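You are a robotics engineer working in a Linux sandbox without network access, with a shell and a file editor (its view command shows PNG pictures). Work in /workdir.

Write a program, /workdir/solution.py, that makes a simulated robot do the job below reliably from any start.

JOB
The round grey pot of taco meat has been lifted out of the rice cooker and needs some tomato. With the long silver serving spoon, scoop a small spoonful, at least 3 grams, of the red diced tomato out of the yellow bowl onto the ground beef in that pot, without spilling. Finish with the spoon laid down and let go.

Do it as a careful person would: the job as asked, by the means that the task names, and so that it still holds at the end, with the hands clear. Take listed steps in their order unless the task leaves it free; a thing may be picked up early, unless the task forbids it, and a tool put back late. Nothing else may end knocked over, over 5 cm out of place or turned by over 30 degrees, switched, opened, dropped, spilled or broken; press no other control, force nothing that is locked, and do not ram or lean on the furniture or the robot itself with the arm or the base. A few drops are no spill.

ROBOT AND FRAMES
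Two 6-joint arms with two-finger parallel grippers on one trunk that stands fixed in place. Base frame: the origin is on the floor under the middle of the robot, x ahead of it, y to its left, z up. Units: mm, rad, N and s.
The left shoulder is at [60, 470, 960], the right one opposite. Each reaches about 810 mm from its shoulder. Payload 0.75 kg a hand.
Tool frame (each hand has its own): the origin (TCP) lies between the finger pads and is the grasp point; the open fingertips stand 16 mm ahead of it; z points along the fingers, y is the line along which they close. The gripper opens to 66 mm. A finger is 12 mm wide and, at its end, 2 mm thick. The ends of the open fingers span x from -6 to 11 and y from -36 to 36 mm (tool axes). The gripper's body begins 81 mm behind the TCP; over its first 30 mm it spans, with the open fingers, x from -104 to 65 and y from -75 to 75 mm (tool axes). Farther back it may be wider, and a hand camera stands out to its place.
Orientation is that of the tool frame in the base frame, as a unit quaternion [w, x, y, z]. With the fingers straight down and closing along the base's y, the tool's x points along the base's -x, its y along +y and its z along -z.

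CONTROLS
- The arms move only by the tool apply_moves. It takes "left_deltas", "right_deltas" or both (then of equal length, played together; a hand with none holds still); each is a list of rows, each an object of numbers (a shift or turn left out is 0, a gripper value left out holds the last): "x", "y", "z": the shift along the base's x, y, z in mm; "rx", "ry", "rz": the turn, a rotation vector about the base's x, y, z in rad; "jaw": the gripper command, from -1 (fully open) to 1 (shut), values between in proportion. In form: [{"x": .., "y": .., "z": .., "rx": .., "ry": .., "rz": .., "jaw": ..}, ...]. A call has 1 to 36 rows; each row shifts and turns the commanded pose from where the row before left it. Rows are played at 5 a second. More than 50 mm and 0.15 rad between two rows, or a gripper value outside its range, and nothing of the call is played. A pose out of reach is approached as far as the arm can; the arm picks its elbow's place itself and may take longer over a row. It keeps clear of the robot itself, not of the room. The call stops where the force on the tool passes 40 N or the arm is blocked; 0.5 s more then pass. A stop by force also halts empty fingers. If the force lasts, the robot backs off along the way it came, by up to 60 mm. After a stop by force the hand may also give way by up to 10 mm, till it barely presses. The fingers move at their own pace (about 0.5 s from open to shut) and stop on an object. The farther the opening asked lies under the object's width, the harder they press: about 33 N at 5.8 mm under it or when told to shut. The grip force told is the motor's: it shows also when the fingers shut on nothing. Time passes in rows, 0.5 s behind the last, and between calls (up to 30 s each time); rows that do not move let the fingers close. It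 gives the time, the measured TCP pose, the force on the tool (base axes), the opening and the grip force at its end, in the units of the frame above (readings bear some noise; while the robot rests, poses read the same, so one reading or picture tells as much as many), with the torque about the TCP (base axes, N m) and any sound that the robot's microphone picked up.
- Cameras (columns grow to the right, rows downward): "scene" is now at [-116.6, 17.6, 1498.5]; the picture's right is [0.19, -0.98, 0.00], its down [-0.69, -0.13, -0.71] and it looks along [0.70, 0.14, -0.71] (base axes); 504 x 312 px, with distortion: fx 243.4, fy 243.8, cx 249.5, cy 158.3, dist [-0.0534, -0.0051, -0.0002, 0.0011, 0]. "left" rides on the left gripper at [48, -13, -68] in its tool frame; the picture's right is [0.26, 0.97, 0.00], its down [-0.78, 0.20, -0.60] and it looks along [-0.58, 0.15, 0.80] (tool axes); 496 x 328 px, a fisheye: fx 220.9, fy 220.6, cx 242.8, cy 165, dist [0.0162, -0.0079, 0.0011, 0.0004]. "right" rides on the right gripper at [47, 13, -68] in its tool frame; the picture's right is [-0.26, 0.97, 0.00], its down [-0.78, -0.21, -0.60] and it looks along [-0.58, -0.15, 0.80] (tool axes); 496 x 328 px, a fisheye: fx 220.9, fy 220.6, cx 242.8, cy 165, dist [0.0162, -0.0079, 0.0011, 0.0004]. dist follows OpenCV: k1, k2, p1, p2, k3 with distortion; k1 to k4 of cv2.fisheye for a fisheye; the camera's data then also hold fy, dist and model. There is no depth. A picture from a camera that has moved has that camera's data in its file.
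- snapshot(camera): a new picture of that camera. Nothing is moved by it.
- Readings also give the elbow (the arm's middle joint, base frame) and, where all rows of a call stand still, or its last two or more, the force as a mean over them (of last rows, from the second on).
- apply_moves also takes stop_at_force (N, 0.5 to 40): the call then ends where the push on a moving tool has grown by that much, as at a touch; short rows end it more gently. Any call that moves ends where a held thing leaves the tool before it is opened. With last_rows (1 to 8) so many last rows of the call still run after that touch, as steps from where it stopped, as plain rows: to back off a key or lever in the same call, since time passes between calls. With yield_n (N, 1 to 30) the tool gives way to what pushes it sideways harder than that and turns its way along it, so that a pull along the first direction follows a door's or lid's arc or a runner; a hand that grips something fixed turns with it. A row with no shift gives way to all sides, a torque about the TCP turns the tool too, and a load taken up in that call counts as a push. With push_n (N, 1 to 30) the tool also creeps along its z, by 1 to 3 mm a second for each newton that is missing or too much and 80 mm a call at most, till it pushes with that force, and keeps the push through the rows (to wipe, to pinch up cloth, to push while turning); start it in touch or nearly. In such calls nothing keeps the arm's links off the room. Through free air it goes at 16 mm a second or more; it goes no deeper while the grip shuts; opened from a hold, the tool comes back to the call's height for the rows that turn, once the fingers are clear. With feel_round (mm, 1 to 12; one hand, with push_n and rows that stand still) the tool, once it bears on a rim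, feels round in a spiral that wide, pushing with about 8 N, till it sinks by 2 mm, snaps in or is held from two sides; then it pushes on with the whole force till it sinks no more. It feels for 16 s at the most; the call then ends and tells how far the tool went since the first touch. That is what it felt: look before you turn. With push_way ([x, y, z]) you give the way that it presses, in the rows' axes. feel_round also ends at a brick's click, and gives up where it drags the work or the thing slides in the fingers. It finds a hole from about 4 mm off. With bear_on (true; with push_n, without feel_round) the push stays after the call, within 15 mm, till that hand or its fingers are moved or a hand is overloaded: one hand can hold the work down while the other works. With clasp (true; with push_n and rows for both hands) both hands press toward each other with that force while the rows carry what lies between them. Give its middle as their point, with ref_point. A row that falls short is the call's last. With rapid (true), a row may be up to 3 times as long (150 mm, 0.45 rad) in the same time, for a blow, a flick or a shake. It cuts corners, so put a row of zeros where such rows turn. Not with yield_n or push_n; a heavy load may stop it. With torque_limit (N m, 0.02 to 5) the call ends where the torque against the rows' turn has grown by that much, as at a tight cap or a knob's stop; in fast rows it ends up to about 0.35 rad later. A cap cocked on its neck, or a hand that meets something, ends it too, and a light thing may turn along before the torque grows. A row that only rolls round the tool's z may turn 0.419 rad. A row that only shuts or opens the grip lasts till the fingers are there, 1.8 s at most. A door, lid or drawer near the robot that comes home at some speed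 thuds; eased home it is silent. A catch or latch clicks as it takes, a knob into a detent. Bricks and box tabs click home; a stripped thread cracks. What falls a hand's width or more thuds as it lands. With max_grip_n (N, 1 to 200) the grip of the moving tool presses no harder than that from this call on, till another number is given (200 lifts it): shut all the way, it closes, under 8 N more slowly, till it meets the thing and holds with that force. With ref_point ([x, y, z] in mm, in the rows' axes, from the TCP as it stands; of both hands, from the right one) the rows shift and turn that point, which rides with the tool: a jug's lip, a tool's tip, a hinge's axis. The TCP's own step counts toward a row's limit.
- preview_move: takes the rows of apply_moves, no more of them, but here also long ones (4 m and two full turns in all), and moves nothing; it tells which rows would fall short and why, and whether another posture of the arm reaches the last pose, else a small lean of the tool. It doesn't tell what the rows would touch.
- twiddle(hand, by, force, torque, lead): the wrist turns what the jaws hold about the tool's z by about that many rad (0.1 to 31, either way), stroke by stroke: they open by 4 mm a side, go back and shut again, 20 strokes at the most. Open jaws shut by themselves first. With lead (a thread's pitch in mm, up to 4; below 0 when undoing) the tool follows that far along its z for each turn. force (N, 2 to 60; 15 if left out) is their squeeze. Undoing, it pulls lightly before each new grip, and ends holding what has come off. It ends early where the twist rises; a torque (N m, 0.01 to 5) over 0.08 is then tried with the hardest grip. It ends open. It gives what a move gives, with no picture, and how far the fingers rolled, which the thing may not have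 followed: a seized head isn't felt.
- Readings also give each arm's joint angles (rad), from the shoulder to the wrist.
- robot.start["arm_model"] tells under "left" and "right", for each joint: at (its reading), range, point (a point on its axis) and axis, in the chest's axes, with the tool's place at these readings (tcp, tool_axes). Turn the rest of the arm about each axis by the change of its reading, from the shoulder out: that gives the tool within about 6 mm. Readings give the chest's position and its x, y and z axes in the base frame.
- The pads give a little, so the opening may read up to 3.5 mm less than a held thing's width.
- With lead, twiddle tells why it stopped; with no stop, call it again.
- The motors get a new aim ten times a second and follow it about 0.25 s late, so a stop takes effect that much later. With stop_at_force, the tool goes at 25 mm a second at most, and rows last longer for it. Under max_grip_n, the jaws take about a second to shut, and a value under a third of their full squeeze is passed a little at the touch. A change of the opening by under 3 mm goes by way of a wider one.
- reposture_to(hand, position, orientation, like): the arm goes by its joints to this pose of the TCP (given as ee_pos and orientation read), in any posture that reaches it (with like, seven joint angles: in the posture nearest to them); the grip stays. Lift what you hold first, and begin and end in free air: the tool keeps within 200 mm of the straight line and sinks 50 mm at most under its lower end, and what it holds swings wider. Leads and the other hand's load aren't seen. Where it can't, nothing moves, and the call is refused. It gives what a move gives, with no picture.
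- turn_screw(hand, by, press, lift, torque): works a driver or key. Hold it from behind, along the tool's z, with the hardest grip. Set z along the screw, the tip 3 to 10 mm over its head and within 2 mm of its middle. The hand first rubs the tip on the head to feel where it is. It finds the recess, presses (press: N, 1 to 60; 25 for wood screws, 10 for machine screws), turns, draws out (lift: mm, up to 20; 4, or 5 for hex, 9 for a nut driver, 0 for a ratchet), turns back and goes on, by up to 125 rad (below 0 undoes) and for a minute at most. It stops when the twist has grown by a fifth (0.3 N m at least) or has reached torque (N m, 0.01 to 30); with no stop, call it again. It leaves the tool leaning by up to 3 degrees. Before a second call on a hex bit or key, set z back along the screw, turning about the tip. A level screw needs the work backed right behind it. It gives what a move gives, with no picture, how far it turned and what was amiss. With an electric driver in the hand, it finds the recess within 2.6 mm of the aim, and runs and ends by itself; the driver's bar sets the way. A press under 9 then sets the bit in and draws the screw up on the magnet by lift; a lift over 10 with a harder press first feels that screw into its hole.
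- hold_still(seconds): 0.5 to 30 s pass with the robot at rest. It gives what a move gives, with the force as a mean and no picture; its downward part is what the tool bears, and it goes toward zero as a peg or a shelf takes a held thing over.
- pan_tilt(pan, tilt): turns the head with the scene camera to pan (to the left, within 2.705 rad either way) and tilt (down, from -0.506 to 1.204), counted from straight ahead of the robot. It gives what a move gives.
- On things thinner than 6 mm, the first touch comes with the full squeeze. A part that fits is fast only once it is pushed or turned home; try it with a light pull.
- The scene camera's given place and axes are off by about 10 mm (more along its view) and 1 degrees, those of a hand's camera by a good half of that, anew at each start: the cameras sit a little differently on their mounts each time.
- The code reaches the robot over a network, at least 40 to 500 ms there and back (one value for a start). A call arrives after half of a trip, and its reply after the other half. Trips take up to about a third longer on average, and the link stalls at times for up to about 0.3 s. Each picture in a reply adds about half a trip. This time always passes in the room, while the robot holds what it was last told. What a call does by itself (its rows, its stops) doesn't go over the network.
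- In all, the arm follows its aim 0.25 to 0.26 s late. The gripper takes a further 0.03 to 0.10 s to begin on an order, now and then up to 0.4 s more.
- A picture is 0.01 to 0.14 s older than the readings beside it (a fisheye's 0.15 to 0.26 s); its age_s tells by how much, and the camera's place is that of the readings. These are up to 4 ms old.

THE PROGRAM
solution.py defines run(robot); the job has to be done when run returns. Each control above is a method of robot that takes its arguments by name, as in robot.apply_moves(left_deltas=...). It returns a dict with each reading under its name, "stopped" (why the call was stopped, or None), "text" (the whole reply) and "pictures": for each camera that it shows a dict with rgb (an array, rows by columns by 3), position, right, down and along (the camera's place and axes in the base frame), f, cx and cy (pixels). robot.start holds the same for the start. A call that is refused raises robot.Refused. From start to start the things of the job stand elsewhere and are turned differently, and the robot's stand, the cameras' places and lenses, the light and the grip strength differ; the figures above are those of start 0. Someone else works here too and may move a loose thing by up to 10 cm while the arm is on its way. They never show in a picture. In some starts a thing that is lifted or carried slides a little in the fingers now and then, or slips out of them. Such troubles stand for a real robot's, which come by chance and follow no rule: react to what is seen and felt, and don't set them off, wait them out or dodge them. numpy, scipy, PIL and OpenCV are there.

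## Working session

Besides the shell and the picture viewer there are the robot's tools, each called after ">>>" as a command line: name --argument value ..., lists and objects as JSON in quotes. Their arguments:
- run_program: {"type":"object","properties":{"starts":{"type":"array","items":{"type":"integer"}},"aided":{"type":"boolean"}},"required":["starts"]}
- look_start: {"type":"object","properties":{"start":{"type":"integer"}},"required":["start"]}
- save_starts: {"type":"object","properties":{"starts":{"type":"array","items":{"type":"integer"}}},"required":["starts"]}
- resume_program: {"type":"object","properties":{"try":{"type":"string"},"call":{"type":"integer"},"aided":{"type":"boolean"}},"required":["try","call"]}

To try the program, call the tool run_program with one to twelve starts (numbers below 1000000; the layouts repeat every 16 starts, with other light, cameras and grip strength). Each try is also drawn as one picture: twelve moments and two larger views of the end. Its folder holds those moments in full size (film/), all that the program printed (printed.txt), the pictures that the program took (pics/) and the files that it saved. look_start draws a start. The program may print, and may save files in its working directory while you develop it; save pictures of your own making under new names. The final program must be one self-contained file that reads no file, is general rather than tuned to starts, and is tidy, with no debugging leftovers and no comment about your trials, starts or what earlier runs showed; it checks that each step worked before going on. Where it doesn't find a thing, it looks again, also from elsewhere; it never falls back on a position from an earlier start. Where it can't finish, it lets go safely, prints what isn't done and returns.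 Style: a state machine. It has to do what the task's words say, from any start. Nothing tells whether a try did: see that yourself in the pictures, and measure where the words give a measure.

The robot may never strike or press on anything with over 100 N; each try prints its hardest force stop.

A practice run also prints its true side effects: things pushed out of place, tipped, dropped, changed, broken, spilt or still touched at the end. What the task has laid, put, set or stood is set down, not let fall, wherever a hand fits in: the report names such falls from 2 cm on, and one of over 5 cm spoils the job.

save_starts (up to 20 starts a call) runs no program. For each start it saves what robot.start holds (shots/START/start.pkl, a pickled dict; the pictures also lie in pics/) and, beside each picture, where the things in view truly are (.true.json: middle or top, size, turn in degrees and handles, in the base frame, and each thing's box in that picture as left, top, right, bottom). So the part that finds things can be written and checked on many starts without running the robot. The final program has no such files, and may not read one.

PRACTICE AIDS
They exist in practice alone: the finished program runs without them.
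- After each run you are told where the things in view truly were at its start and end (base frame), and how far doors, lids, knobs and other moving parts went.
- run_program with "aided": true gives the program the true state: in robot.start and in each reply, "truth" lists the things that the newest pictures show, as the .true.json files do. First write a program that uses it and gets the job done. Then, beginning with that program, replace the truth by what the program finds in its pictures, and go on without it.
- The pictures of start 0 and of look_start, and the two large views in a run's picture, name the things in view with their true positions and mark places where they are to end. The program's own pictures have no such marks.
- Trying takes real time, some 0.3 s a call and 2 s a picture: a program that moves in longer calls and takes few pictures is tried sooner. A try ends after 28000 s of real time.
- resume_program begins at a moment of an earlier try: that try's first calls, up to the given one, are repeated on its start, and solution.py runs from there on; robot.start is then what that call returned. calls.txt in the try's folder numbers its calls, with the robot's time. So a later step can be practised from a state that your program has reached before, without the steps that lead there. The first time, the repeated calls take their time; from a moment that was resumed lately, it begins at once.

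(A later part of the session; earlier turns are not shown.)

```bash
cd /workdir && cat mk.sh && wc -l src/*.py && cat src/a_head.py src/b_geom.py src/c_view.py
```

```text
#!/bin/sh
cd /workdir && cat src/*.py my/dbg.py my/dev.py "$@" > solution.py && python -m py_compile solution.py && python -m pyflakes solution.py 2>/dev/null; wc -l solution.py
   30 src/a_head.py
  124 src/b_geom.py
  161 src/c_view.py
  136 src/d_find.py
  117 src/e_arm.py
  427 src/f_job.py
  995 total
"""Spoon diced tomato from the yellow bowl onto the beef in the pot.

A state machine for the right arm.  It first calibrates the arm and the cameras on the pattern of the
counter, then takes the spoon, scoops, tips the spoonful into the pot and lays the spoon down again.
Lengths are in mm; angles are in degrees, except for joint angles and rotation vectors (rad).
"""
from collections import Counter
from itertools import product

import cv2
import numpy as np
from scipy.interpolate import PchipInterpolator
from scipy.ndimage import map_coordinates
from scipy.optimize import least_squares
from scipy.spatial.transform import Rotation

COUNTER_Z, COUNTER_COLOUR = 900.0, (116, 133, 109)
BOWL_RADIUS, BOWL_HEIGHT = 57.0, 50.0
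BOWL_PROFILE = [(BOWL_RADIUS, BOWL_HEIGHT), (53, 35), (49, 22), (43, 11), (33, 3)]  # outer radius, height
POT_RADIUS, POT_HEIGHT, BEEF_HEIGHT = 94.0, 123.0, 91.0

# The spoon as it lies: x runs from the end of the handle to the tip, z is up from the counter.
SPOON_LENGTH, NECK, HEAD_MIDDLE = 268.0, 187.0, 224.0
SPOON_X = [0, 3, 9, 20, 40, 60, 86, 136, 156, 171, 186, 190, 197, 208, 222, 236, 250, 260, 266, 268]
SPOON_Z = [-1, -1, -1, -.7, 1, 3.3, 7, 16, 19, 20.5, 19.3, 19, 19, 18.5, 18, 18, 17.5, 17, 17, 17]
SPOON_HALF_WIDTH = [2, 6, 8.5, 8.6, 8.5, 8, 7.2, 5.3, 4.6, 4.4, 5, 12, 20, 26.5, 28.5, 26.5, 20, 12.5, 6, 1]


class Trouble(Exception):
    """A step could not be done."""


# ---------------------------------------------------------------------------------------- geometry

def turn(rotation_vector):
    pose = np.eye(4)
    pose[:3, :3] = cv2.Rodrigues(np.asarray(rotation_vector, float))[0]
    return pose


def shift(x=0.0, y=0.0, z=0.0):
    pose = np.eye(4)
    pose[:3, 3] = x, y, z
    return pose


def attitude(heading=0.0, dip=0.0, roll=0.0):
    """A frame whose x axis has this heading, dips under the horizontal by dip and is rolled about itself."""
    heading, dip, roll = np.radians([heading, dip, roll])
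    return turn([0, 0, heading]) @ turn([0, dip, 0]) @ turn([roll, 0, 0])


def hand_attitude(heading, dip):
    """The tool's axes with the fingers pointing that way, closing level, and the camera on the underside."""
    return attitude(heading, dip + 90)


def nudge(six):
    """A small motion given as a shift and a rotation vector in degrees."""
    return shift(*six[:3]) @ turn(np.radians(six[3:]))


def carry(pose, points):
    return np.asarray(points, float) @ pose[:3, :3].T + pose[:3, 3]


def difference(goal, start):
    """The shift and the rotation vector, in base axes, that lead from one pose to another."""
    return goal[:3, 3] - start[:3, 3], Rotation.from_matrix(goal[:3, :3] @ start[:3, :3].T).as_rotvec()


def between(start, goal, step, turn_step):
    """Evenly spaced poses after start, up to and with goal."""
    way, spin = difference(goal, start)
    count = int(max(np.linalg.norm(way) / step, np.degrees(np.linalg.norm(spin)) / turn_step)) + 1
    origin = start[:3, 3]
    return [shift(*(origin + way * t)) @ turn(spin * t) @ shift(*-origin) @ start
            for t in np.arange(1, count + 1) / count]


def heading_of(vector):
    return np.degrees(np.arctan2(vector[1], vector[0]))


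def circle(centre, radius, z, count=72):
    angles = np.arange(count) * 2 * np.pi / count
    return np.c_[centre[0] + radius * np.cos(angles), centre[1] + radius * np.sin(angles), np.full(count, z)]


def ramp(value, low, high):
    return np.clip((value - low) / (high - low), 0, 1)


def climb(score, start, steps, halvings=5):
    """Pattern search for a local maximum; gives its place and its score."""
    best, top = np.array(start, float), score(np.array(start, float))
    moves = np.vstack([np.diag(steps), -np.diag(steps)]).astype(float)
    for _ in range(halvings):
        for _ in range(12):
            scores = [score(best + move) for move in moves]
            if max(scores) <= top:
                break
            best, top = best + moves[np.argmax(scores)], max(scores)
        moves /= 2
    return best, top


class Kinematics:
    """One arm as the robot's model describes it; q holds the angles of its six moving joints."""
    LEVER = 200.0

    def __init__(self, start, side):
        model = start["arm_model"][side]
        limits = np.array(model["range"])
        self.moving = np.flatnonzero(limits[:, 1] > limits[:, 0])
        self.low, self.high = (limits[self.moving] + [0.07, -0.07]).T
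        self.low[2] = 0.4  # keeps the elbow bent
        self.rest = np.array(model["at"])[self.moving]
        self.points = np.array(model["point"])[self.moving] + start["chest position"]
        axes = np.array(model["axis"])[self.moving]
        self.axes = axes / np.linalg.norm(axes, axis=1, keepdims=True)
        tool_axes = Rotation.from_matrix(np.array(model["tool_axes"]).T).as_rotvec()
        self.tool = shift(*np.add(model["tcp"], start["chest position"])) @ turn(tool_axes)
        self.shoulder = self.points[1]

    def links(self, q):
        pose, poses = np.eye(4), []
        for point, axis, angle in zip(self.points, self.axes, q - self.rest):
            joint = turn(axis * angle)
            joint[:3, 3] = point - joint[:3, :3] @ point
            pose = pose @ joint
            poses.append(pose)
        return np.array(poses)

    def pose(self, q):
        return self.links(q)[-1] @ self.tool

    def solve(self, goal, q, limited=True):
        """The joint angles near q that give this pose, or None."""
        for _ in range(40):
            links = self.links(q)
            pose = links[-1] @ self.tool
            way, spin = difference(goal, pose)
            error = np.r_[way, self.LEVER * spin]
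            if np.linalg.norm(error) < 0.05:
                return q
            axes = np.einsum("nij,nj->ni", links[:, :3, :3], self.axes)
            points = np.einsum("nij,nj->ni", links[:, :3, :3], self.points) + links[:, :3, 3]
            jacobian = np.hstack([np.cross(axes, pose[:3, 3] - points), self.LEVER * axes]).T
            step = jacobian.T @ np.linalg.solve(jacobian @ jacobian.T + 4 * np.eye(6), error)
            q = q + step * min(1.0, 0.3 / np.abs(step).max())
            if limited:
                q = np.clip(q, self.low, self.high)
        return None if limited else q


# ---------------------------------------------------------------------------------------- pictures

class Grid:
    """A level raster in the base frame; its rows run along y and its columns along x."""

    def __init__(self, centre, reach, cell):
        self.cell = cell
        line = np.arange(-reach, reach + cell / 2, cell)
        self.x, self.y = np.meshgrid(centre[0] + line, centre[1] + line)

    def at(self, z):
        return np.dstack([self.x, self.y, np.full_like(self.x, z, float)])

    def place(self, column, row):
        return np.array([self.x[0, 0] + column * self.cell, self.y[0, 0] + row * self.cell])


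def balanced(rgb):
    """The picture without its colour cast: the counter, which is the greenest surface, gets its known colour."""
    smooth = cv2.blur(rgb, (7, 7))
    colours = smooth[smooth.mean(axis=2) > 40]
    greenness = np.log(colours + 12) @ [-1, 1.4, -0.4]
    counter = np.median(colours[greenness > np.percentile(greenness, 92) - 0.08], axis=0)
    return rgb * np.float32(COUNTER_COLOUR / counter)


class View:
    """A picture with its lens, the camera's pose and maps of the colours that matter here."""

    def __init__(self, picture, q=None):
        self.q = q
        self.rgb = balanced(np.asarray(picture["rgb"], np.float32))
        axes = Rotation.from_matrix(np.array([picture["right"], picture["down"], picture["along"]]).T)
        self.given_pose = self.pose = shift(*picture["position"]) @ turn(axes.as_rotvec())
        self.focal = np.array([picture["f"], picture.get("fy", picture["f"])])
        self.centre = np.array([picture["cx"], picture["cy"]])
        self.dist = np.array(picture.get("dist", np.zeros(5)), float)
        self.fisheye = picture.get("model") == "fisheye"

        logs = np.log(cv2.GaussianBlur(self.rgb, (0, 0), 0.6) + 12)
        self.light = logs.mean(axis=2)
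        redness, yellowness = logs[..., 0] - logs[..., 1], logs[..., 1] - logs[..., 2]
        green = (cv2.blur(redness, (5, 5)) < -0.03) & (cv2.blur(yellowness - redness, (5, 5)) > 0.12)
        self.counter = (green & (self.light > np.log(50))).astype(np.float32)
        self.not_counter = ramp(redness, -0.08, 0.05)
        self.tomato = ramp(redness, 0.45, 0.6) * ramp(redness - yellowness, 0.3, 0.5)
        self.yellow = ramp(yellowness, 0.3, 0.55) * ramp(redness, 0.42, 0.3) * ramp(redness, -0.12, -0.02)
        self.brown = ramp(redness, 0.08, 0.25)
        self.dull = ramp(redness, 0.15, 0.05) * ramp(self.light, 4.65, 4.45)
        grain = np.sqrt(np.abs(cv2.cornerMinEigenVal(self.light, 3)))
        grain /= np.average(grain, weights=self.counter + 1e-6)
        self.beef = ramp(redness, 0.15, 0.3) * ramp(redness, 0.7, 0.55) * ramp(grain, 0.8, 1.6)

    def project(self, points):
        x, y, z = np.moveaxis(carry(np.linalg.inv(self.pose), points), -1, 0)
        k = self.dist
        if self.fisheye:
            radius = np.hypot(x, y) + 1e-9
            angle = np.arctan2(radius, z)
            gain = angle * np.polyval([*k[3::-1], 1], angle ** 2) / radius
            u, v, seen = x * gain, y * gain, angle < 1.05
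        else:
            x, y = x / np.maximum(z, 1), y / np.maximum(z, 1)
            square = x * x + y * y
            gain = np.polyval([k[4], k[1], k[0], 1], square)
            u = x * gain + 2 * k[2] * x * y + k[3] * (square + 2 * x * x)
            v = y * gain + 2 * k[3] * x * y + k[2] * (square + 2 * y * y)
            seen = square < 2.5
        return np.where(seen[..., None], np.stack([u, v], -1) * self.focal + self.centre, -9.0)

    def sample(self, layer, points):
        """The values of one of the maps where these points appear; zero outside the picture."""
        pixels = self.project(points)
        return map_coordinates(layer, [pixels[..., 1], pixels[..., 0]], order=1)


class Calibration:
    """The errors of the joint readings and of the cameras' mounts.

    They are chosen so that the pattern of the counter coincides in all pictures.
    """
    # Six joints, the hand camera's mount, the scene camera's mount, the arm's height over the counter.
    SPREAD = np.r_[1.5, .4, .4, 3, 1.5, 2, 6, 6, 8, .6, .6, .6, 12, 12, 20, 1.2, 1.2, 1.2, 10]

    def __init__(self, kinematics, tool_pose, hand_view):
        self.kinematics = kinematics
        self.errors = np.zeros(len(self.SPREAD))
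        self.mount = np.linalg.inv(tool_pose) @ hand_view.given_pose

    def tool_pose(self, q):
        return shift(z=self.errors[18]) @ self.kinematics.pose(q + np.radians(self.errors[:6]))

    def joints_for(self, tool_pose, near):
        """The joint readings at which the tool truly has this pose, or None."""
        offsets = np.radians(self.errors[:6])
        q = self.kinematics.solve(shift(z=-self.errors[18]) @ tool_pose, near + offsets)
        return None if q is None else q - offsets

    def camera_pose(self, view):
        if view.q is None:
            return view.given_pose @ nudge(self.errors[12:18])
        return self.tool_pose(view.q) @ self.mount @ nudge(self.errors[6:12])

    def fit(self, views, centre):
        """Fits the errors to these views of the counter round centre; tells whether they then agree."""
        for cell, search, tolerance in ((3.0, 18, 3.0), (2.0, 6, 1.0), (1.5, 3, 0.5)):
            pairs, rays = self._match(views, Grid(centre, 390, cell), search)
            if len(pairs) < 60:
                return False

            def residuals(errors):
                self.errors = errors
                gaps = self._gaps(views, pairs, rays) / tolerance
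                square = (gaps ** 2).sum(axis=1, keepdims=True) + 1e-12
                return np.r_[(gaps * np.sqrt(np.log1p(square) / square)).ravel(), errors / self.SPREAD]

            self.errors = least_squares(residuals, self.errors, x_scale=self.SPREAD, max_nfev=40, ftol=1e-5).x
            for view in views:
                view.pose = self.camera_pose(view)
        agreeing = pairs[np.linalg.norm(self._gaps(views, pairs, rays), axis=1) < 1.5]
        tied_in = np.bincount(agreeing.ravel(), minlength=len(views)) > 12
        return len(agreeing) > 0.6 * len(pairs) and tied_in.sum() >= max(5, 0.7 * len(views))

    def _gaps(self, views, pairs, rays):
        poses = np.array([self.camera_pose(view) for view in views])[pairs]
        ways, eyes = np.einsum("npij,npj->npi", poses[..., :3, :3], rays), poses[..., :3, 3]
        spots = eyes[..., :2] + ways[..., :2] * (COUNTER_Z - eyes[..., 2:]) / ways[..., 2:]
        return spots[:, 0] - spots[:, 1]

    @staticmethod
    def _match(views, grid, search):
        """Patches of the counter found in two views: the views' numbers and the ray in each camera's axes."""
        half = int(27 / grid.cell)
        plane, patterns, usable = grid.at(COUNTER_Z), [], []
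        for view in views:
            light = view.sample(view.light, plane)
            patterns.append(cv2.GaussianBlur(light, (0, 0), 0.8) - cv2.GaussianBlur(light, (0, 0), 9 / grid.cell))
            eye = view.pose[:3, 3]
            steep = np.hypot(grid.x - eye[0], grid.y - eye[1]) < 2.2 * (eye[2] - COUNTER_Z)
            usable.append(steep & (cv2.blur(view.sample(view.counter, plane), (2 * half + 3,) * 2) > 0.97))
        pairs, rays = [], []
        wide = half + search
        for row in range(wide, len(plane) - wide, half):
            for column in range(wide, len(plane) - wide, half):
                seen = [i for i in range(len(views)) if usable[i][row, column]]
                for a, b in zip(seen, np.roll(seen, 1) if len(seen) > 2 else seen[1:]):
                    patch = patterns[a][row - half:row + half + 1, column - half:column + half + 1]
                    area = patterns[b][row - wide:row + wide + 1, column - wide:column + wide + 1]
                    fit = cv2.matchTemplate(area, patch, cv2.TM_CCOEFF_NORMED)
                    _, peak, _, (u, v) = cv2.minMaxLoc(fit)
                    if peak < 0.55 or not (0 < u < 2 * search and 0 < v < 2 * search):
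                        continue
                    du, dv = ((after - before) / (4 * peak - 2 * before - 2 * after + 1e-9)
                              for before, after in (fit[v, [u - 1, u + 1]], fit[[v - 1, v + 1], u]))
                    spots = grid.place(column, row), grid.place(column + u + du - search, row + v + dv - search)
                    pairs.append((a, b))
                    rays.append([carry(np.linalg.inv(views[i].pose), [*spot, COUNTER_Z])
                                 for i, spot in zip((a, b), spots)])
        return np.array(pairs), np.array(rays)
```

```bash
cd /workdir && cat src/d_find.py src/e_arm.py
```

```text
# ---------------------------------------------------------------------------------------- finding things

WORK_AREA = Grid((480, -120), 420, 4.0)


def ring_mean(layer, inner, outer):
    """For each cell of the work area, the mean of a map over a ring round it."""
    line = np.arange(-(outer // WORK_AREA.cell), outer // WORK_AREA.cell + 1) * WORK_AREA.cell
    radius = np.hypot(*np.meshgrid(line, line))
    kernel = ((radius >= inner) & (radius <= outer)).astype(np.float32)
    return cv2.filter2D(layer, -1, kernel / kernel.sum(), borderType=cv2.BORDER_CONSTANT)


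def best_cell(score):
    _, top, _, cell = cv2.minMaxLoc(score)
    return WORK_AREA.place(*cell), top


def spot_bowl(view):
    """Roughly where the yellow bowl with something red in it stands, or None."""
    plane = WORK_AREA.at(COUNTER_Z + BOWL_HEIGHT)
    yellow, red = view.sample(view.yellow, plane), view.sample(view.tomato, plane)
    both = np.minimum(ring_mean(yellow, 30, BOWL_RADIUS), 3 * ring_mean(red, 0, BOWL_RADIUS))
    shape = ring_mean(yellow + red, 0, BOWL_RADIUS) - ring_mean(yellow + red, BOWL_RADIUS + 4, BOWL_RADIUS + 24)
    place, score = best_cell(shape * ramp(both, 0.1, 0.3))
    return place if score > 0.25 else None


def bowl_outline(view, centre, gap):
    """Points, at the height of the rim, that this view sees on the bowl's outline set outward by gap."""
    eye, (radius, height) = view.pose[:3, 3], np.transpose(BOWL_PROFILE)
    scale = (eye[2] - COUNTER_Z - BOWL_HEIGHT) / (eye[2] - COUNTER_Z - height)
    rings = np.array([circle(eye[:2] + (centre - eye[:2]) * k, r * k + gap, COUNTER_Z + BOWL_HEIGHT)
                      for r, k in zip(radius, scale)])
    outermost = (rings * circle((0, 0), 1, 0)).sum(axis=2).argmax(axis=0)
    return rings[outermost, np.arange(len(outermost))]


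def fit_bowl(views, place):
    """The bowl's centre near place, and how clearly its outline shows."""
    def score(centre):
        return np.mean([view.sample(layer, bowl_outline(view, centre, -2.5))
                        - view.sample(layer, bowl_outline(view, centre, 2.5)) for view, layer in zip(views, layers)])

    layers = [(view.rgb[..., :2].min(axis=2) - view.rgb[..., 2]) / 100 for view in views]
    return climb(score, place, [4, 4])


def spot_pot(view):
    """Roughly where the round pot stands, or None: a brown disc, crumbly within, on top of a dull grey wall."""
    plane = WORK_AREA.at(COUNTER_Z + POT_HEIGHT)
    brown = view.sample(view.brown, plane)
    shape = ring_mean(brown, 0, POT_RADIUS - 6) - ring_mean(brown, POT_RADIUS + 2, POT_RADIUS + 25)
    beef = ring_mean(view.sample(view.beef, plane), 0, 70)
    wall = ring_mean(view.sample(view.dull, WORK_AREA.at(COUNTER_Z)), 0, 70)
    place, score = best_cell(shape * ramp(beef, 0.2, 0.5) * ramp(wall, 0.2, 0.55))
    return place if score > 0.4 else None


def fit_pot(views, place):
    """The centre of the pot's rim near place, and how clearly the rim shows: a bright line round brown."""
    def score(centre):
        inside, rim, outside = (circle(centre, POT_RADIUS + gap, COUNTER_Z + POT_HEIGHT - 1) for gap in (-11, -4, 3))
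        total = 0.0
        for view in views:
            light = [view.sample(view.light, line) for line in (inside, rim, outside)]
            total += np.mean(np.clip(light[1] - np.maximum(light[0], light[2]), -0.1, 0.4))
            total += np.mean(view.sample(view.brown, inside) - view.sample(view.brown, outside)) / 2
        return total / len(views)

    return climb(score, place, [5, 5], 4)


def spoon_outline(gap=0.0):
    """Points round the spoon's edge, in its own frame, set outward by gap."""
    knots = np.c_[SPOON_X, SPOON_HALF_WIDTH, SPOON_Z]
    run = np.r_[0, np.cumsum(np.linalg.norm(np.diff(knots[:, :2], axis=0), axis=1))]
    curve, along = PchipInterpolator(run, knots), np.arange(0, run[-1], 3.0)
    side, tangent = curve(along), curve(along, 1)
    side += gap * np.c_[-tangent[:, 1], tangent[:, 0], 0 * along]
    return np.vstack([side, side[::-1] * [1, -1, 1]])


def lying(x, y, heading, roll=0.0, dip=0.0):
    """The pose of the spoon on the counter with its neck at x, y; it may rest on its head a little tilted."""
    return (shift(x, y, COUNTER_Z + 18) @ attitude(heading) @ shift(HEAD_MIDDLE - NECK)
            @ attitude(0, dip, roll) @ shift(-HEAD_MIDDLE, 0, -18))


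def spot_spoon(view):
    """Roughly how the silver spoon lies on the counter, as arguments of lying(), or None."""
    plane = WORK_AREA.at(COUNTER_Z + 12)
    foreign = view.sample(view.not_counter, plane)
    silver = view.sample(view.not_counter * ramp(view.light, 4.27, 4.57), plane)
    u, v = np.meshgrid(*[np.arange(-200, 201, WORK_AREA.cell)] * 2)

    def mean_over(layer, part):
        return cv2.filter2D(layer, -1, (part / part.sum()).astype(np.float32), borderType=cv2.BORDER_CONSTANT)

    found, top = None, 0.35
    for heading in range(-180, 180, 3):
        cos, sin = np.cos(np.radians(heading)), np.sin(np.radians(heading))
        along, across = u * cos + v * sin + NECK, v * cos - u * sin
        beyond = np.abs(across) - np.interp(along, SPOON_X, SPOON_HALF_WIDTH)
        handle, head = (along > 45) & (along < NECK - 5), (along > NECK + 5) & (along < SPOON_LENGTH - 10)
        flanks = [mean_over(foreign, handle & (beyond > 5) & (beyond < 17) & (across * side > 0)) for side in (-1, 1)]
        handle_fit = mean_over(silver, handle & (beyond < 0)) - np.maximum(*flanks)
        head_fit = mean_over(foreign, head & (beyond < 0)) - mean_over(foreign, head & (beyond > 6) & (beyond < 16))
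        place, score = best_cell(np.sqrt(np.clip(handle_fit, 0, 1) * np.clip(head_fit, 0, 1)))
        if score > top:
            found, top = np.r_[place, heading, 0, 0], score
    return found


def fit_spoon(views, guess):
    """How the spoon lies near guess, and how clearly its edge stands out.  Its tilt takes several views."""
    inside, outside = spoon_outline(-2.0), spoon_outline(2.0)

    def score(place):
        inner, outer = carry(lying(*place), inside), carry(lying(*place), outside)
        return np.mean([view.sample(view.not_counter, inner) - view.sample(view.not_counter, outer)
                        for view in views]) - 0.006 * min(abs(place[4]), 3)

    if len(views) == 1:
        return climb(score, guess, [4, 4, 2, 0, 0])
    tilts = [(0, 0), (-14, 0), (14, 0), (0, -7), (0, -13)]
    return max((climb(score, [*guess[:3], *tilt], [4, 4, 2, 4, 2]) for tilt in tilts), key=lambda fit: fit[1])


def tomato_area(view, centre, radius):
    """How many square mm of tomato show on a level disc round this point."""
    grid = Grid(centre, radius, 1.0)
    disc = np.hypot(grid.x - centre[0], grid.y - centre[1]) <= radius
    return view.sample(view.tomato, grid.at(centre[2])[disc]).sum()


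# ---------------------------------------------------------------------------------------- moving

class Arm:
    """Moves one hand along true poses, leading each joint by the play that its friction causes.

    Where a move is given hold, its waypoints are those of a frame in which the hand has the pose hold.
    """
    PLAY = np.array([0.003, 0.019, 0.007, 0.005, 0.005, 0.003])
    WRIST_BEND = 0.22
    FULL_OPENING = 66.0
    BODY = [(x, y * side, z) for x, y in ((-104, 30), (-35, 75), (35, 75), (65, 35)) for side in (-1, 1)
            for z in (-81, -111)]
    BARE = np.eye(4)

    def __init__(self, robot, side):
        self.robot, self.side = robot, side
        self.kinematics = Kinematics(robot.start, side)
        self.read(robot.start)
        self.model = Calibration(self.kinematics, self.kinematics.pose(self.q), View(robot.start["pictures"][side]))
        self.goal_q, self.sense = self.q, np.zeros(6)
        self.keep_off = []  # upright cylinders: centre, radius, height

    def read(self, reply):
        w, x, y, z = reply[self.side + "_orientation"]
        pose = shift(*reply[self.side + "_ee_pos"]) @ turn(Rotation.from_quat([x, y, z, w]).as_rotvec())
        angles = np.array(reply[self.side + "_joint angles"])[self.kinematics.moving]
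        self.q = self.kinematics.solve(pose, angles, limited=False)
        self.opening = reply[self.side + "_opening"]

    @property
    def pose(self):
        return self.model.tool_pose(self.q)

    def bearing(self, place):
        return heading_of(place[:2] - self.kinematics.shoulder[:2])

    def plan(self, waypoints, step=35, turn_step=7, hold=BARE, start=None):
        """Joint angles along the waypoints, or None if the way is blocked, too far or straightens the wrist."""
        q = self.q if start is None else start
        pose, path = self.model.tool_pose(q) @ np.linalg.inv(hold), []
        least_bend = min(self.WRIST_BEND, q[4] - 0.03)
        least_room = min(5, self._room(pose @ hold) - 1)
        for waypoint in waypoints:
            for pose in between(pose, waypoint, step, turn_step):
                q = self.model.joints_for(pose @ hold, q)
                if q is None or q[4] < least_bend or self._room(pose @ hold) < least_room:
                    return None
                path.append(q)
        return path

    def follow(self, waypoints, step=35, turn_step=7, hold=BARE, touching=False):
        """Goes along the waypoints.  While touching something, the arm is left to lag instead of pushed on."""
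        last = self.goal_q if touching else self.q
        path = self.plan(waypoints, step, turn_step, hold, last)
        if path is None:
            raise Trouble(f"the {self.side} arm has no way there")
        aim, rows = self.kinematics.pose(last + self.PLAY * self.sense), []
        for q in path:
            turning = (np.abs(q - last) > 0.004) | ((q - last) * self.sense > 0)
            self.sense, last = np.where(turning, np.sign(q - last), self.sense), np.where(turning, q, last)
            for pose in between(aim, self.kinematics.pose(q + self.PLAY * self.sense), 48, 8):
                rows.append(dict(zip(("x", "y", "z", "rx", "ry", "rz"), np.ravel(difference(pose, aim)).tolist())))
                aim = pose
        self.goal_q = path[-1]
        for first in range(0, len(rows), 36):
            self._play(rows[first:first + 36])

    def settle(self, goal, tolerance, hold=BARE):
        """Creeps up to a goal close by until it is reached within the tolerance; tells whether it is."""
        for _ in range(4):
            self.follow([goal], 4, 2, hold)
            if np.linalg.norm(difference(goal, self.pose @ np.linalg.inv(hold))[0]) < tolerance:
                return True
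        return False

    def rise_to(self, z):
        """Goes straight up to this height, or as far toward it as the arm reaches."""
        for way in np.arange(z - self.pose[2, 3], 5, -20):
            if self.plan([shift(z=way) @ self.pose], 12):
                return self.follow([shift(z=way) @ self.pose], 12)

    def lower(self, depth):
        """Goes straight down by this much, or until something is touched."""
        self.read(self.robot.apply_moves(**{self.side + "_deltas": [{"z": -depth / 36}] * 36}, stop_at_force=15))
        self.goal_q, self.sense = self.q, np.zeros(6)

    def open_to(self, opening):
        self._play([{"jaw": 1 - 2 * opening / self.FULL_OPENING}, {}, {}])

    def rest(self):
        self.read(self.robot.hold_still(seconds=0.5))

    def look(self):
        self.rest()
        return self.view(self.side)

    def view(self, camera):
        picture = self.robot.snapshot(camera=camera)["pictures"][camera]
        view = View(picture, self.q if camera == self.side else None)
        view.pose = self.model.camera_pose(view)
        return view

    def _room(self, pose):
        """How far the gripper stays from the things to keep off."""
        body = carry(pose, self.BODY + [(0, side * (self.opening / 2 + 3), 16) for side in (-1, 1)])
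        return min((np.maximum(np.linalg.norm(body[:, :2] - centre, axis=1) - radius,
                               body[:, 2] - COUNTER_Z - height).min()
                    for centre, radius, height in self.keep_off), default=np.inf)

    def _play(self, rows):
        reply = self.robot.apply_moves(**{self.side + "_deltas": rows})
        self.read(reply)
        if reply["stopped"] or "out of reach" in reply["text"]:
            self.goal_q, self.sense = self.q, np.zeros(6)
            raise Trouble(f"the {self.side} arm stopped: {reply['stopped'] or 'out of reach'}")
```

```bash
cd /workdir && cat src/f_job.py
```

```text
# ---------------------------------------------------------------------------------------- the job

TRAVEL_Z = 1150.0
HEAD_AIMS = [(-0.15, 0.75), (-0.45, 0.8), (0.15, 0.65), (-0.2, 1.0)]
LOOKOUTS = [(330, -300), (280, -130), (400, -130)]
POT_VIEWS = [(20, 90), (40, 80), (60, 70), (90, 60), (130, 50), (180, 45)]  # how far back, the fingers' dip

GRIP = shift(130, 0, 18.5) @ hand_attitude(0, 32)  # the hand's pose on the spoon
WIDE_OPENING = 30.0
HANDLE_SLOPE, HANDLE_TAPER = 0.18, 0.07
CRUMB_GRAMS, LEAST_GRAMS, AIMED_GRAMS = 0.7, 3.0, 4.0
GRAM_ON_SPOON, GRAM_ON_BEEF = 170.0, 220.0  # the most square mm that a gram of tomato covers there in a picture

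# Ways of the spoon's leading edge: how far past the vessel's middle, how high over the counter, how far tipped.
HOVER = [(20, 150, 5)]
DIP = [(0, 90, 15), (-5, 62, 45), (-25, 45, 85)]
ENTRY = [(-32, 26, 85)]
STROKE = [(-24, 8, 82), (-8, 6, 68), (8, 6, 55), (22, 6, 45), (32, 8, 36), (40, 13, 28), (44, 22, 20), (44, 30, 15)]
RAISE = [(33, 44, 10), (22, 64, 6), (15, 105, -4)]
LEVEL = [(15, 170, -24), (15, 172, -12)]
OVER_POT = [(10, 175, -10)]
POUR = [(0, 150, 10), (-10, 124, 35), (-12, 114, 70), (-15, 112, 110), (-15, 140, 110)]
LEAVE_POT = [(0, 170, 40), (10, 180, 0)]


class Tipping:
    """Tips the spoon over a point of its edge, sideways to the arm, where the wrist has room to turn.

    skew is the angle between the spoon's length and the way it is tipped; short draws it toward the arm.
    """

    def __init__(self, centre, bearing, skew, short=0.0):
        self.frame = shift(*centre, COUNTER_Z) @ attitude(bearing) @ shift(2 - short) @ attitude(87)
        angle = np.arctan(28.5 / 46 * np.tan(np.radians(skew)))
        self.edge = attitude(-skew) @ shift(-222 - 46 * np.cos(angle), -28.5 * np.sin(angle), -17)

    def poses(self, way):
        return [self.frame @ shift(ahead, 0, height) @ attitude(0, tipped) for ahead, height, tipped in way]


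def viewpoint(place, heading, back, z, dip):
    """A pose of the hand that stands back from a place and points toward it."""
    return shift(*place[:2], z) @ attitude(heading) @ shift(-back) @ hand_attitude(0, dip)


class Job:
    """Each state does one step, checks it and gives the next state."""
    MOST_VISITS = 10

    def __init__(self, robot):
        self.robot = robot
        self.arm, self.idle_arm = Arm(robot, "right"), Arm(robot, "left")
        self.head_aim = None
        self.sightings = {}
        self.spoon = self.home = self.bowl = self.bowl_bias = self.pot = None
        self.first_grip = self.tipping = None
        self.loaded = self.served = False
        self.first_opening = self.spoonful = self.poured = 0.0
        self.visits = Counter()

    def run(self):
        state = self.clear_view
        while state:
            self.visits[state] += 1
            state = self.attempt(state if self.visits[state] <= self.MOST_VISITS else self.give_up)

    def attempt(self, state):
        try:
            return state()
        except (Trouble, self.robot.Refused) as trouble:
            print(f"{state.__name__}: {trouble}")
            return self.recover

    # ------------------------------------------------------------------ states

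    def clear_view(self):
        self.park(self.idle_arm)
        self.park(self.arm)
        return self.find

    def find(self):
        self.sightings = {spot: self.search(spot) for spot in (spot_pot, spot_bowl, spot_spoon)}
        self.pot, self.bowl, self.spoon = (place for _, place in self.sightings.values())
        self.mind_vessels()
        return self.survey

    def survey(self):
        """Looks at spoon and bowl from several sides, which calibrates the arm and fixes where they are."""
        arm = self.arm
        middle, heading = carry(lying(*self.spoon), [SPOON_LENGTH / 2, 0, 0]), self.spoon[2]
        bearing = arm.bearing(self.bowl)
        first = list(dict.fromkeys(view for view, _ in self.sightings.values())) + [arm.look()]
        across = self.look_from(viewpoint(middle, 75, 90, 1075, 72))
        of_both = self.look_from(viewpoint(self.bowl, bearing + 20, 100, 1100, 70),
                                 viewpoint(self.bowl, bearing - 10, 110, 1075, 75),
                                 viewpoint(middle, heading - 25, 100, 1075, 70),
                                 viewpoint(middle, heading, 30, 1070, 100))
        close = self.look_from(viewpoint(middle, heading, 35, 990, 98))
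        if not of_both or not arm.model.fit(first + across + of_both + close, middle):
            raise Trouble("the pictures of the counter don't agree")

        pot_view, bowl_view, spoon_view = (view for view, _ in self.sightings.values())
        pot, bowl, spoon = places = [spot(view) for spot, (view, _) in self.sightings.items()]
        if any(place is None for place in places):
            raise Trouble("a thing was lost from view")
        self.pot = fit_pot([pot_view], pot)[0]
        self.bowl, bowl_clarity = fit_bowl(of_both, bowl)
        self.bowl_bias = self.bowl - fit_bowl([bowl_view], bowl)[0]
        self.spoon, spoon_clarity = fit_spoon(across + of_both + close, spoon)
        self.mind_vessels()
        note(survey=(bowl_clarity, spoon_clarity, *self.bowl_bias, *self.spoon[3:]), errors=arm.model.errors, b=self.bowl, p=self.pot, s=self.spoon)
        if spoon_clarity < 0.22 or bowl_clarity < 0.1 or np.linalg.norm(self.bowl_bias) > 10:
            raise Trouble("spoon or bowl is not where it was first seen")
        return self.grasp

    def grasp(self):
        """Pinches the handle by its edges, near the spoon's balance point."""
        arm, spoon = self.arm, lying(*self.spoon)
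        arm.open_to(WIDE_OPENING)
        goal = self.choose_grasp()
        arm.follow([shift(z=45) @ goal @ attitude(0, 25)])
        self.confirm_spoon(slack=10)
        arm.follow([shift(z=16) @ goal], 10, 3)
        arm.settle(shift(z=12) @ goal, 2.5)
        self.confirm_spoon()
        arm.follow([shift(z=5) @ goal], 4)
        arm.settle(goal, 2.0)
        along, aside, above = difference(arm.pose, goal)[0] @ spoon[:3, :3]
        note(grasp=(along, aside, above))
        if abs(along) > 5 or abs(aside) > 4 or abs(above) > 2.5:
            return self.grasp
        # The fingers centre the handle, and the spoon's head sags a little.
        self.first_grip = shift(y=-aside) @ np.linalg.inv(spoon) @ arm.pose @ attitude(0, -2)
        if self.home is None:
            self.home = self.spoon[:3] + [7 * max(0, -self.spoon[4]), 0, 0]  # farther in if it sags over the edge
        arm.open_to(0)
        self.first_opening = arm.opening
        self.check_pinch()
        return self.lift

    def lift(self):
        """Draws the spoon up, clear of the vessels' rims."""
        clear = self.way_clear(lying(*self.spoon), 21) @ self.arm.pose
        self.arm.follow([shift(z=10) @ clear, shift(z=135) @ clear], 8)
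        self.check_grip()
        self.swing()
        self.check_grip()
        return self.approach_bowl

    def approach_bowl(self):
        self.hover_over_bowl()
        self.check_grip()
        self.find_pot_again()
        return self.approach_bowl if self.find_bowl_again() else self.scoop

    def scoop(self):
        """Enters steeply at one wall, sweeps along the floor and comes up level at the other."""
        self.move_spoon(DIP, 15, 4)
        self.check_grip()
        self.loaded = True
        self.arm.settle(*self.tipping.poses(ENTRY), 2.5, self.tipping.edge @ self.grip)
        self.move_spoon(STROKE, 4, 2, touching=True)
        self.move_spoon(RAISE)
        self.move_spoon(LEVEL)
        self.spoonful = self.load()
        return self.carry_to_pot if self.spoonful > CRUMB_GRAMS else self.approach_bowl

    def carry_to_pot(self):
        self.find_pot_again()
        self.tipping = self.choose_tipping(self.pot, [(65, 0), (75, 0), (80, 20), (80, 40)],
                                           OVER_POT + POUR + LEAVE_POT)
        hold = self.tipping.edge @ self.grip
        over_pot, = self.tipping.poses(OVER_POT)
        way = difference(self.arm.pose @ np.linalg.inv(hold), over_pot)[0]
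        self.arm.follow([shift(*way[:2]) @ over_pot], 7, 3, hold)
        self.move_spoon(OVER_POT)
        return self.carry_to_pot if self.find_pot_again() else self.pour

    def pour(self):
        for _ in range(2):
            self.move_spoon(POUR)
            self.loaded, self.spoonful, self.poured = False, 0.0, self.poured + self.spoonful
            self.move_spoon(LEAVE_POT, 15, 6)
            if self.load() < CRUMB_GRAMS:
                break
        return self.lay_down if self.poured > AIMED_GRAMS else self.approach_bowl

    def lay_down(self):
        self.swing()
        arm, goal = self.arm, self.choose_rest()
        arm.follow([shift(z=150) @ goal, shift(z=60) @ goal], 20, 5)
        arm.follow([shift(z=16) @ goal], 10, 3)
        arm.settle(shift(z=11) @ goal, 3.0)
        arm.follow([shift(z=1) @ goal], 3)
        note(down=tuple(arm.pose[:3, 3] - goal[:3, 3]))
        if not self.spoon_is_down:
            raise Trouble("the spoon did not come down to the counter")
        self.release()
        return self.inspect if self.poured else self.clear_view

    def inspect(self):
        """Measures the tomato on the beef from above and sees that the spoon lies on the counter."""
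        self.park(self.arm)
        self.find_pot_again()
        views = [self.arm.view("scene")]
        poses = (viewpoint(self.pot, self.arm.bearing(self.pot), back, 1120, dip) for back, dip in POT_VIEWS)
        views += self.look_from(*[pose for pose in poses if self.arm.plan([pose])][:1])
        beef = [*self.pot, COUNTER_Z + BEEF_HEIGHT + 5]
        grams = max(tomato_area(view, beef, POT_RADIUS - 8) for view in views) / GRAM_ON_BEEF
        note(served=[tomato_area(view, beef, POT_RADIUS - 8) / GRAM_ON_BEEF for view in views])
        self.served = grams >= LEAST_GRAMS
        self.park(self.arm)
        if not self.served:
            print("inspect: there is too little tomato on the beef")
            return self.find
        self.search(spot_spoon)
        print("Done: the tomato is on the beef and the spoon lies on the counter.")

    def recover(self):
        """Gets clear after a step went wrong and picks the step to go on with."""
        self.arm.rest()
        if not self.holding or self.spoon_is_down:
            self.release()
            return self.inspect if self.poured else self.clear_view
        self.arm.rise_to(self.arm.pose[2, 3] + POT_HEIGHT + 15 - self.spoon_clearance)
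        return self.tip_back if self.loaded else self.lay_down

    def tip_back(self):
        """Empties the spoon into the bowl."""
        self.find_bowl_again()
        self.hover_over_bowl()
        self.move_spoon(DIP + DIP[::-1] + HOVER)
        self.loaded, self.spoonful = False, 0.0
        return self.lay_down

    def give_up(self):
        """Puts the spoon down as safely as it can, takes the hand away and tells what is left undone."""
        self.attempt(self.recover)
        if self.loaded:
            self.attempt(self.tip_back)
        for step in (self.lay_down, self.set_down_here):
            if self.holding:
                self.attempt(step)
        self.attempt(self.clear_view)
        print("Not done: " + ("the spoon is not seen lying on the counter." if self.served else
                              "a spoonful of tomato is not seen on the beef."))

    # ------------------------------------------------------------------ looking

    def search(self, spot):
        """Looks for a thing with the head aimed in several ways, then with the hand; gives view and place."""
        for aim in HEAD_AIMS:
            if aim != self.head_aim:
                self.robot.pan_tilt(pan=aim[0], tilt=aim[1])
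                self.head_aim = aim
                self.arm.rest()
            view = self.arm.view("scene")
            if (place := spot(view)) is not None:
                return view, place
        for lookout in [] if self.holding else LOOKOUTS:
            for view in self.look_from(viewpoint(lookout, 20, 0, TRAVEL_Z, 90)):
                if (place := spot(view)) is not None:
                    return view, place
        raise Trouble(f"the {spot.__name__.split('_')[1]} is not to be seen")

    def look_from(self, *poses):
        views = []
        for pose in poses:
            if self.arm.plan([pose]):
                self.arm.follow([pose])
                views.append(self.arm.look())
        return views

    def confirm_spoon(self, slack=np.inf):
        """Makes sure that the spoon still lies under the hand, within slack along its length."""
        place, clarity = fit_spoon([self.arm.look()], self.spoon)
        along, aside, _ = (np.linalg.inv(lying(*self.spoon)) @ lying(*place) @ GRIP - GRIP)[:3, 3]
        note(confirm=(along, aside, clarity))
        if clarity < 0.15 or abs(aside) > 5 or abs(along) > slack:
            raise Trouble("the spoon has been moved")

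    def find_bowl_again(self):
        """Tells whether the bowl has been moved."""
        view, place = self.search(spot_bowl)
        place = fit_bowl([view], place)[0] + self.bowl_bias
        note(bowl=tuple(place - self.bowl))
        moved = np.linalg.norm(place - self.bowl) > 3
        if moved:
            self.bowl = place
            self.mind_vessels()
        return moved

    def find_pot_again(self):
        """Tells whether the pot has been moved."""
        view, place = self.search(spot_pot)
        place = fit_pot([view], place)[0]
        note(pot=tuple(place - self.pot))
        moved = np.linalg.norm(place - self.pot) > 10
        if moved:
            self.pot = place
            self.mind_vessels()
        return moved

    def load(self):
        """How many grams of tomato, at the least, lie on the spoon."""
        head = carry(self.arm.pose @ np.linalg.inv(self.grip), [HEAD_MIDDLE + 4, 0, 14])
        grams = tomato_area(self.arm.view("scene"), head, 50) / GRAM_ON_SPOON
        note(load=(grams,), head=head)
        return grams

    # ------------------------------------------------------------------ handling

    @property
    def holding(self):
        return self.first_grip is not None and self.arm.opening > 1.0

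    @property
    def grip(self):
        """The hand's pose on the spoon.  As the handle tapers, the opening tells how far it has slid out."""
        narrowed = self.first_opening - self.arm.opening - 0.2
        slid = narrowed / HANDLE_TAPER if 0 < narrowed < 1.5 else 0.0
        return shift(slid, 0, 0.4 * slid) @ self.first_grip

    @property
    def spoon_clearance(self):
        """How far the lowest part of the held spoon is over the counter."""
        underside = [(0, 0, 0), (HEAD_MIDDLE, 0, 0), (SPOON_LENGTH, 0, SPOON_Z[-1])]
        return carry(self.arm.pose @ np.linalg.inv(self.grip), underside)[:, 2].min() - COUNTER_Z

    @property
    def spoon_is_down(self):
        return self.arm.pose[2, 3] < COUNTER_Z + self.grip[2, 3] + 10

    def check_pinch(self):
        if not 5 < self.arm.opening < 14:
            raise Trouble("the spoon is not held by the edges of its handle")

    def check_grip(self):
        """Asks for a new grip, up to a few times, where the spoon has slid or had to be taken awkwardly."""
        self.check_pinch()
        way, spin = difference(self.grip, GRIP)
        if self.visits[self.lift] < 4 and (abs(way[0]) > 9 or way[2] > 5 or np.degrees(abs(spin[1])) > 7):
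            raise Trouble("the spoon sits badly in the fingers")

    def mind_vessels(self):
        self.arm.keep_off = [(self.bowl, BOWL_RADIUS, BOWL_HEIGHT), (self.pot, POT_RADIUS, POT_HEIGHT)]

    def park(self, arm):
        arm.rise_to(TRAVEL_Z - 50)
        arm.follow([shift(300, 400 if arm.side == "left" else -400, TRAVEL_Z) @ hand_attitude(0, 90)])

    def choose_grasp(self):
        """The hand's pose for taking the spoon; it is steeper than usual where the wrist needs that."""
        spoon = lying(*self.spoon)
        goal = spoon @ GRIP
        along = np.arange(80.0, 160)
        handle = carry(spoon, np.c_[along, 0 * along, np.interp(along, SPOON_X, SPOON_Z)])
        overhang = along[handle[:, 2] < COUNTER_Z + 1].max(initial=0)
        if overhang > GRIP[0, 3] - 8:  # the fingers only find room beyond the counter's edge
            back = max(0, GRIP[0, 3] + 26 - overhang)
            goal = spoon @ shift(-back, 0, -back * HANDLE_SLOPE) @ GRIP
        else:
            goal[2, 3] = max(goal[2, 3], COUNTER_Z + 17.5 + abs(goal[2, 1]) * WIDE_OPENING / 2)
        for steeper in (0, 6, 12, 20):
            pose = shift(z=steeper / 8) @ goal @ attitude(0, steeper)
            if self.arm.plan([shift(z=45) @ pose @ attitude(0, 25), pose, shift(z=135) @ pose]):
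                note(steeper=(steeper, overhang)) if steeper or overhang else None
                return pose
        raise Trouble("the spoon is out of reach")

    def choose_rest(self):
        """The hand's pose for laying the spoon down, close to where it lay."""
        for heading in (self.home[2], 0, -15, -30):
            spoon = lying(*self.home[:2], heading)
            goal = self.way_clear(spoon, 120) @ spoon @ self.grip @ attitude(0, 3)
            if self.arm.plan([shift(z=150) @ goal, goal, goal @ np.linalg.inv(self.grip) @ GRIP @ attitude(0, -5)]):
                return goal
        raise Trouble("no place for the spoon is within reach")

    def choose_tipping(self, centre, options, way):
        """The first of the options (skew, short) with which the arm can go this way with some reach to spare."""
        bearing = self.arm.bearing(centre)
        for skew, short in options:
            farther = Tipping(centre, bearing, skew, short - 12)
            if self.arm.plan(farther.poses(way), hold=farther.edge @ self.grip):
                note(tipping=(skew, short))
                return Tipping(centre, bearing, skew, short)
        raise Trouble("the spoon can't be brought there")

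    def hover_over_bowl(self):
        self.tipping = self.choose_tipping(self.bowl, [(skew, 0) for skew in (30, 40, 50, 60)],
                                           HOVER + DIP + ENTRY + STROKE + RAISE + LEVEL)
        self.move_spoon(HOVER, *((7, 3) if self.loaded else (20, 5)))

    def move_spoon(self, way, step=7, turn_step=3, touching=False):
        self.arm.follow(self.tipping.poses(way), step, turn_step, self.tipping.edge @ self.grip, touching)
        if not self.holding:
            raise Trouble("the spoon has slipped out of the fingers")

    def swing(self):
        """A pose from which the spoon can be turned either way without the wrist going straight."""
        shoulder = self.arm.kinematics.shoulder
        self.arm.follow([viewpoint(shoulder, self.arm.bearing(self.bowl), -470, 1115, 45)], 20, 5)

    def way_clear(self, spoon, aside):
        """A short shift that leaves room between spoon and vessels, sideways rather than to the counter's edge."""
        def room(way):
            return min(np.linalg.norm(outline + way - centre, axis=1).min() - radius
                       for centre, radius, _ in self.arm.keep_off)

        outline = carry(spoon, spoon_outline())[:, :2]
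        ways = sorted(product(range(-24, 1, 3), range(-aside, aside + 1, 3)), key=lambda way: abs(way[1]) - 2 * way[0])
        return shift(*max(ways, key=lambda way: min(room(way), 15)))

    def set_down_here(self):
        clear = self.way_clear(self.arm.pose @ np.linalg.inv(self.grip), 120) @ self.arm.pose
        if self.arm.plan([clear]):
            self.arm.follow([clear], 10)
        self.arm.lower(self.spoon_clearance)
        self.release()

    def release(self):
        self.first_grip, self.loaded, self.spoonful = None, False, 0.0
        self.arm.open_to(WIDE_OPENING)
        self.arm.rise_to(COUNTER_Z + 120)
```

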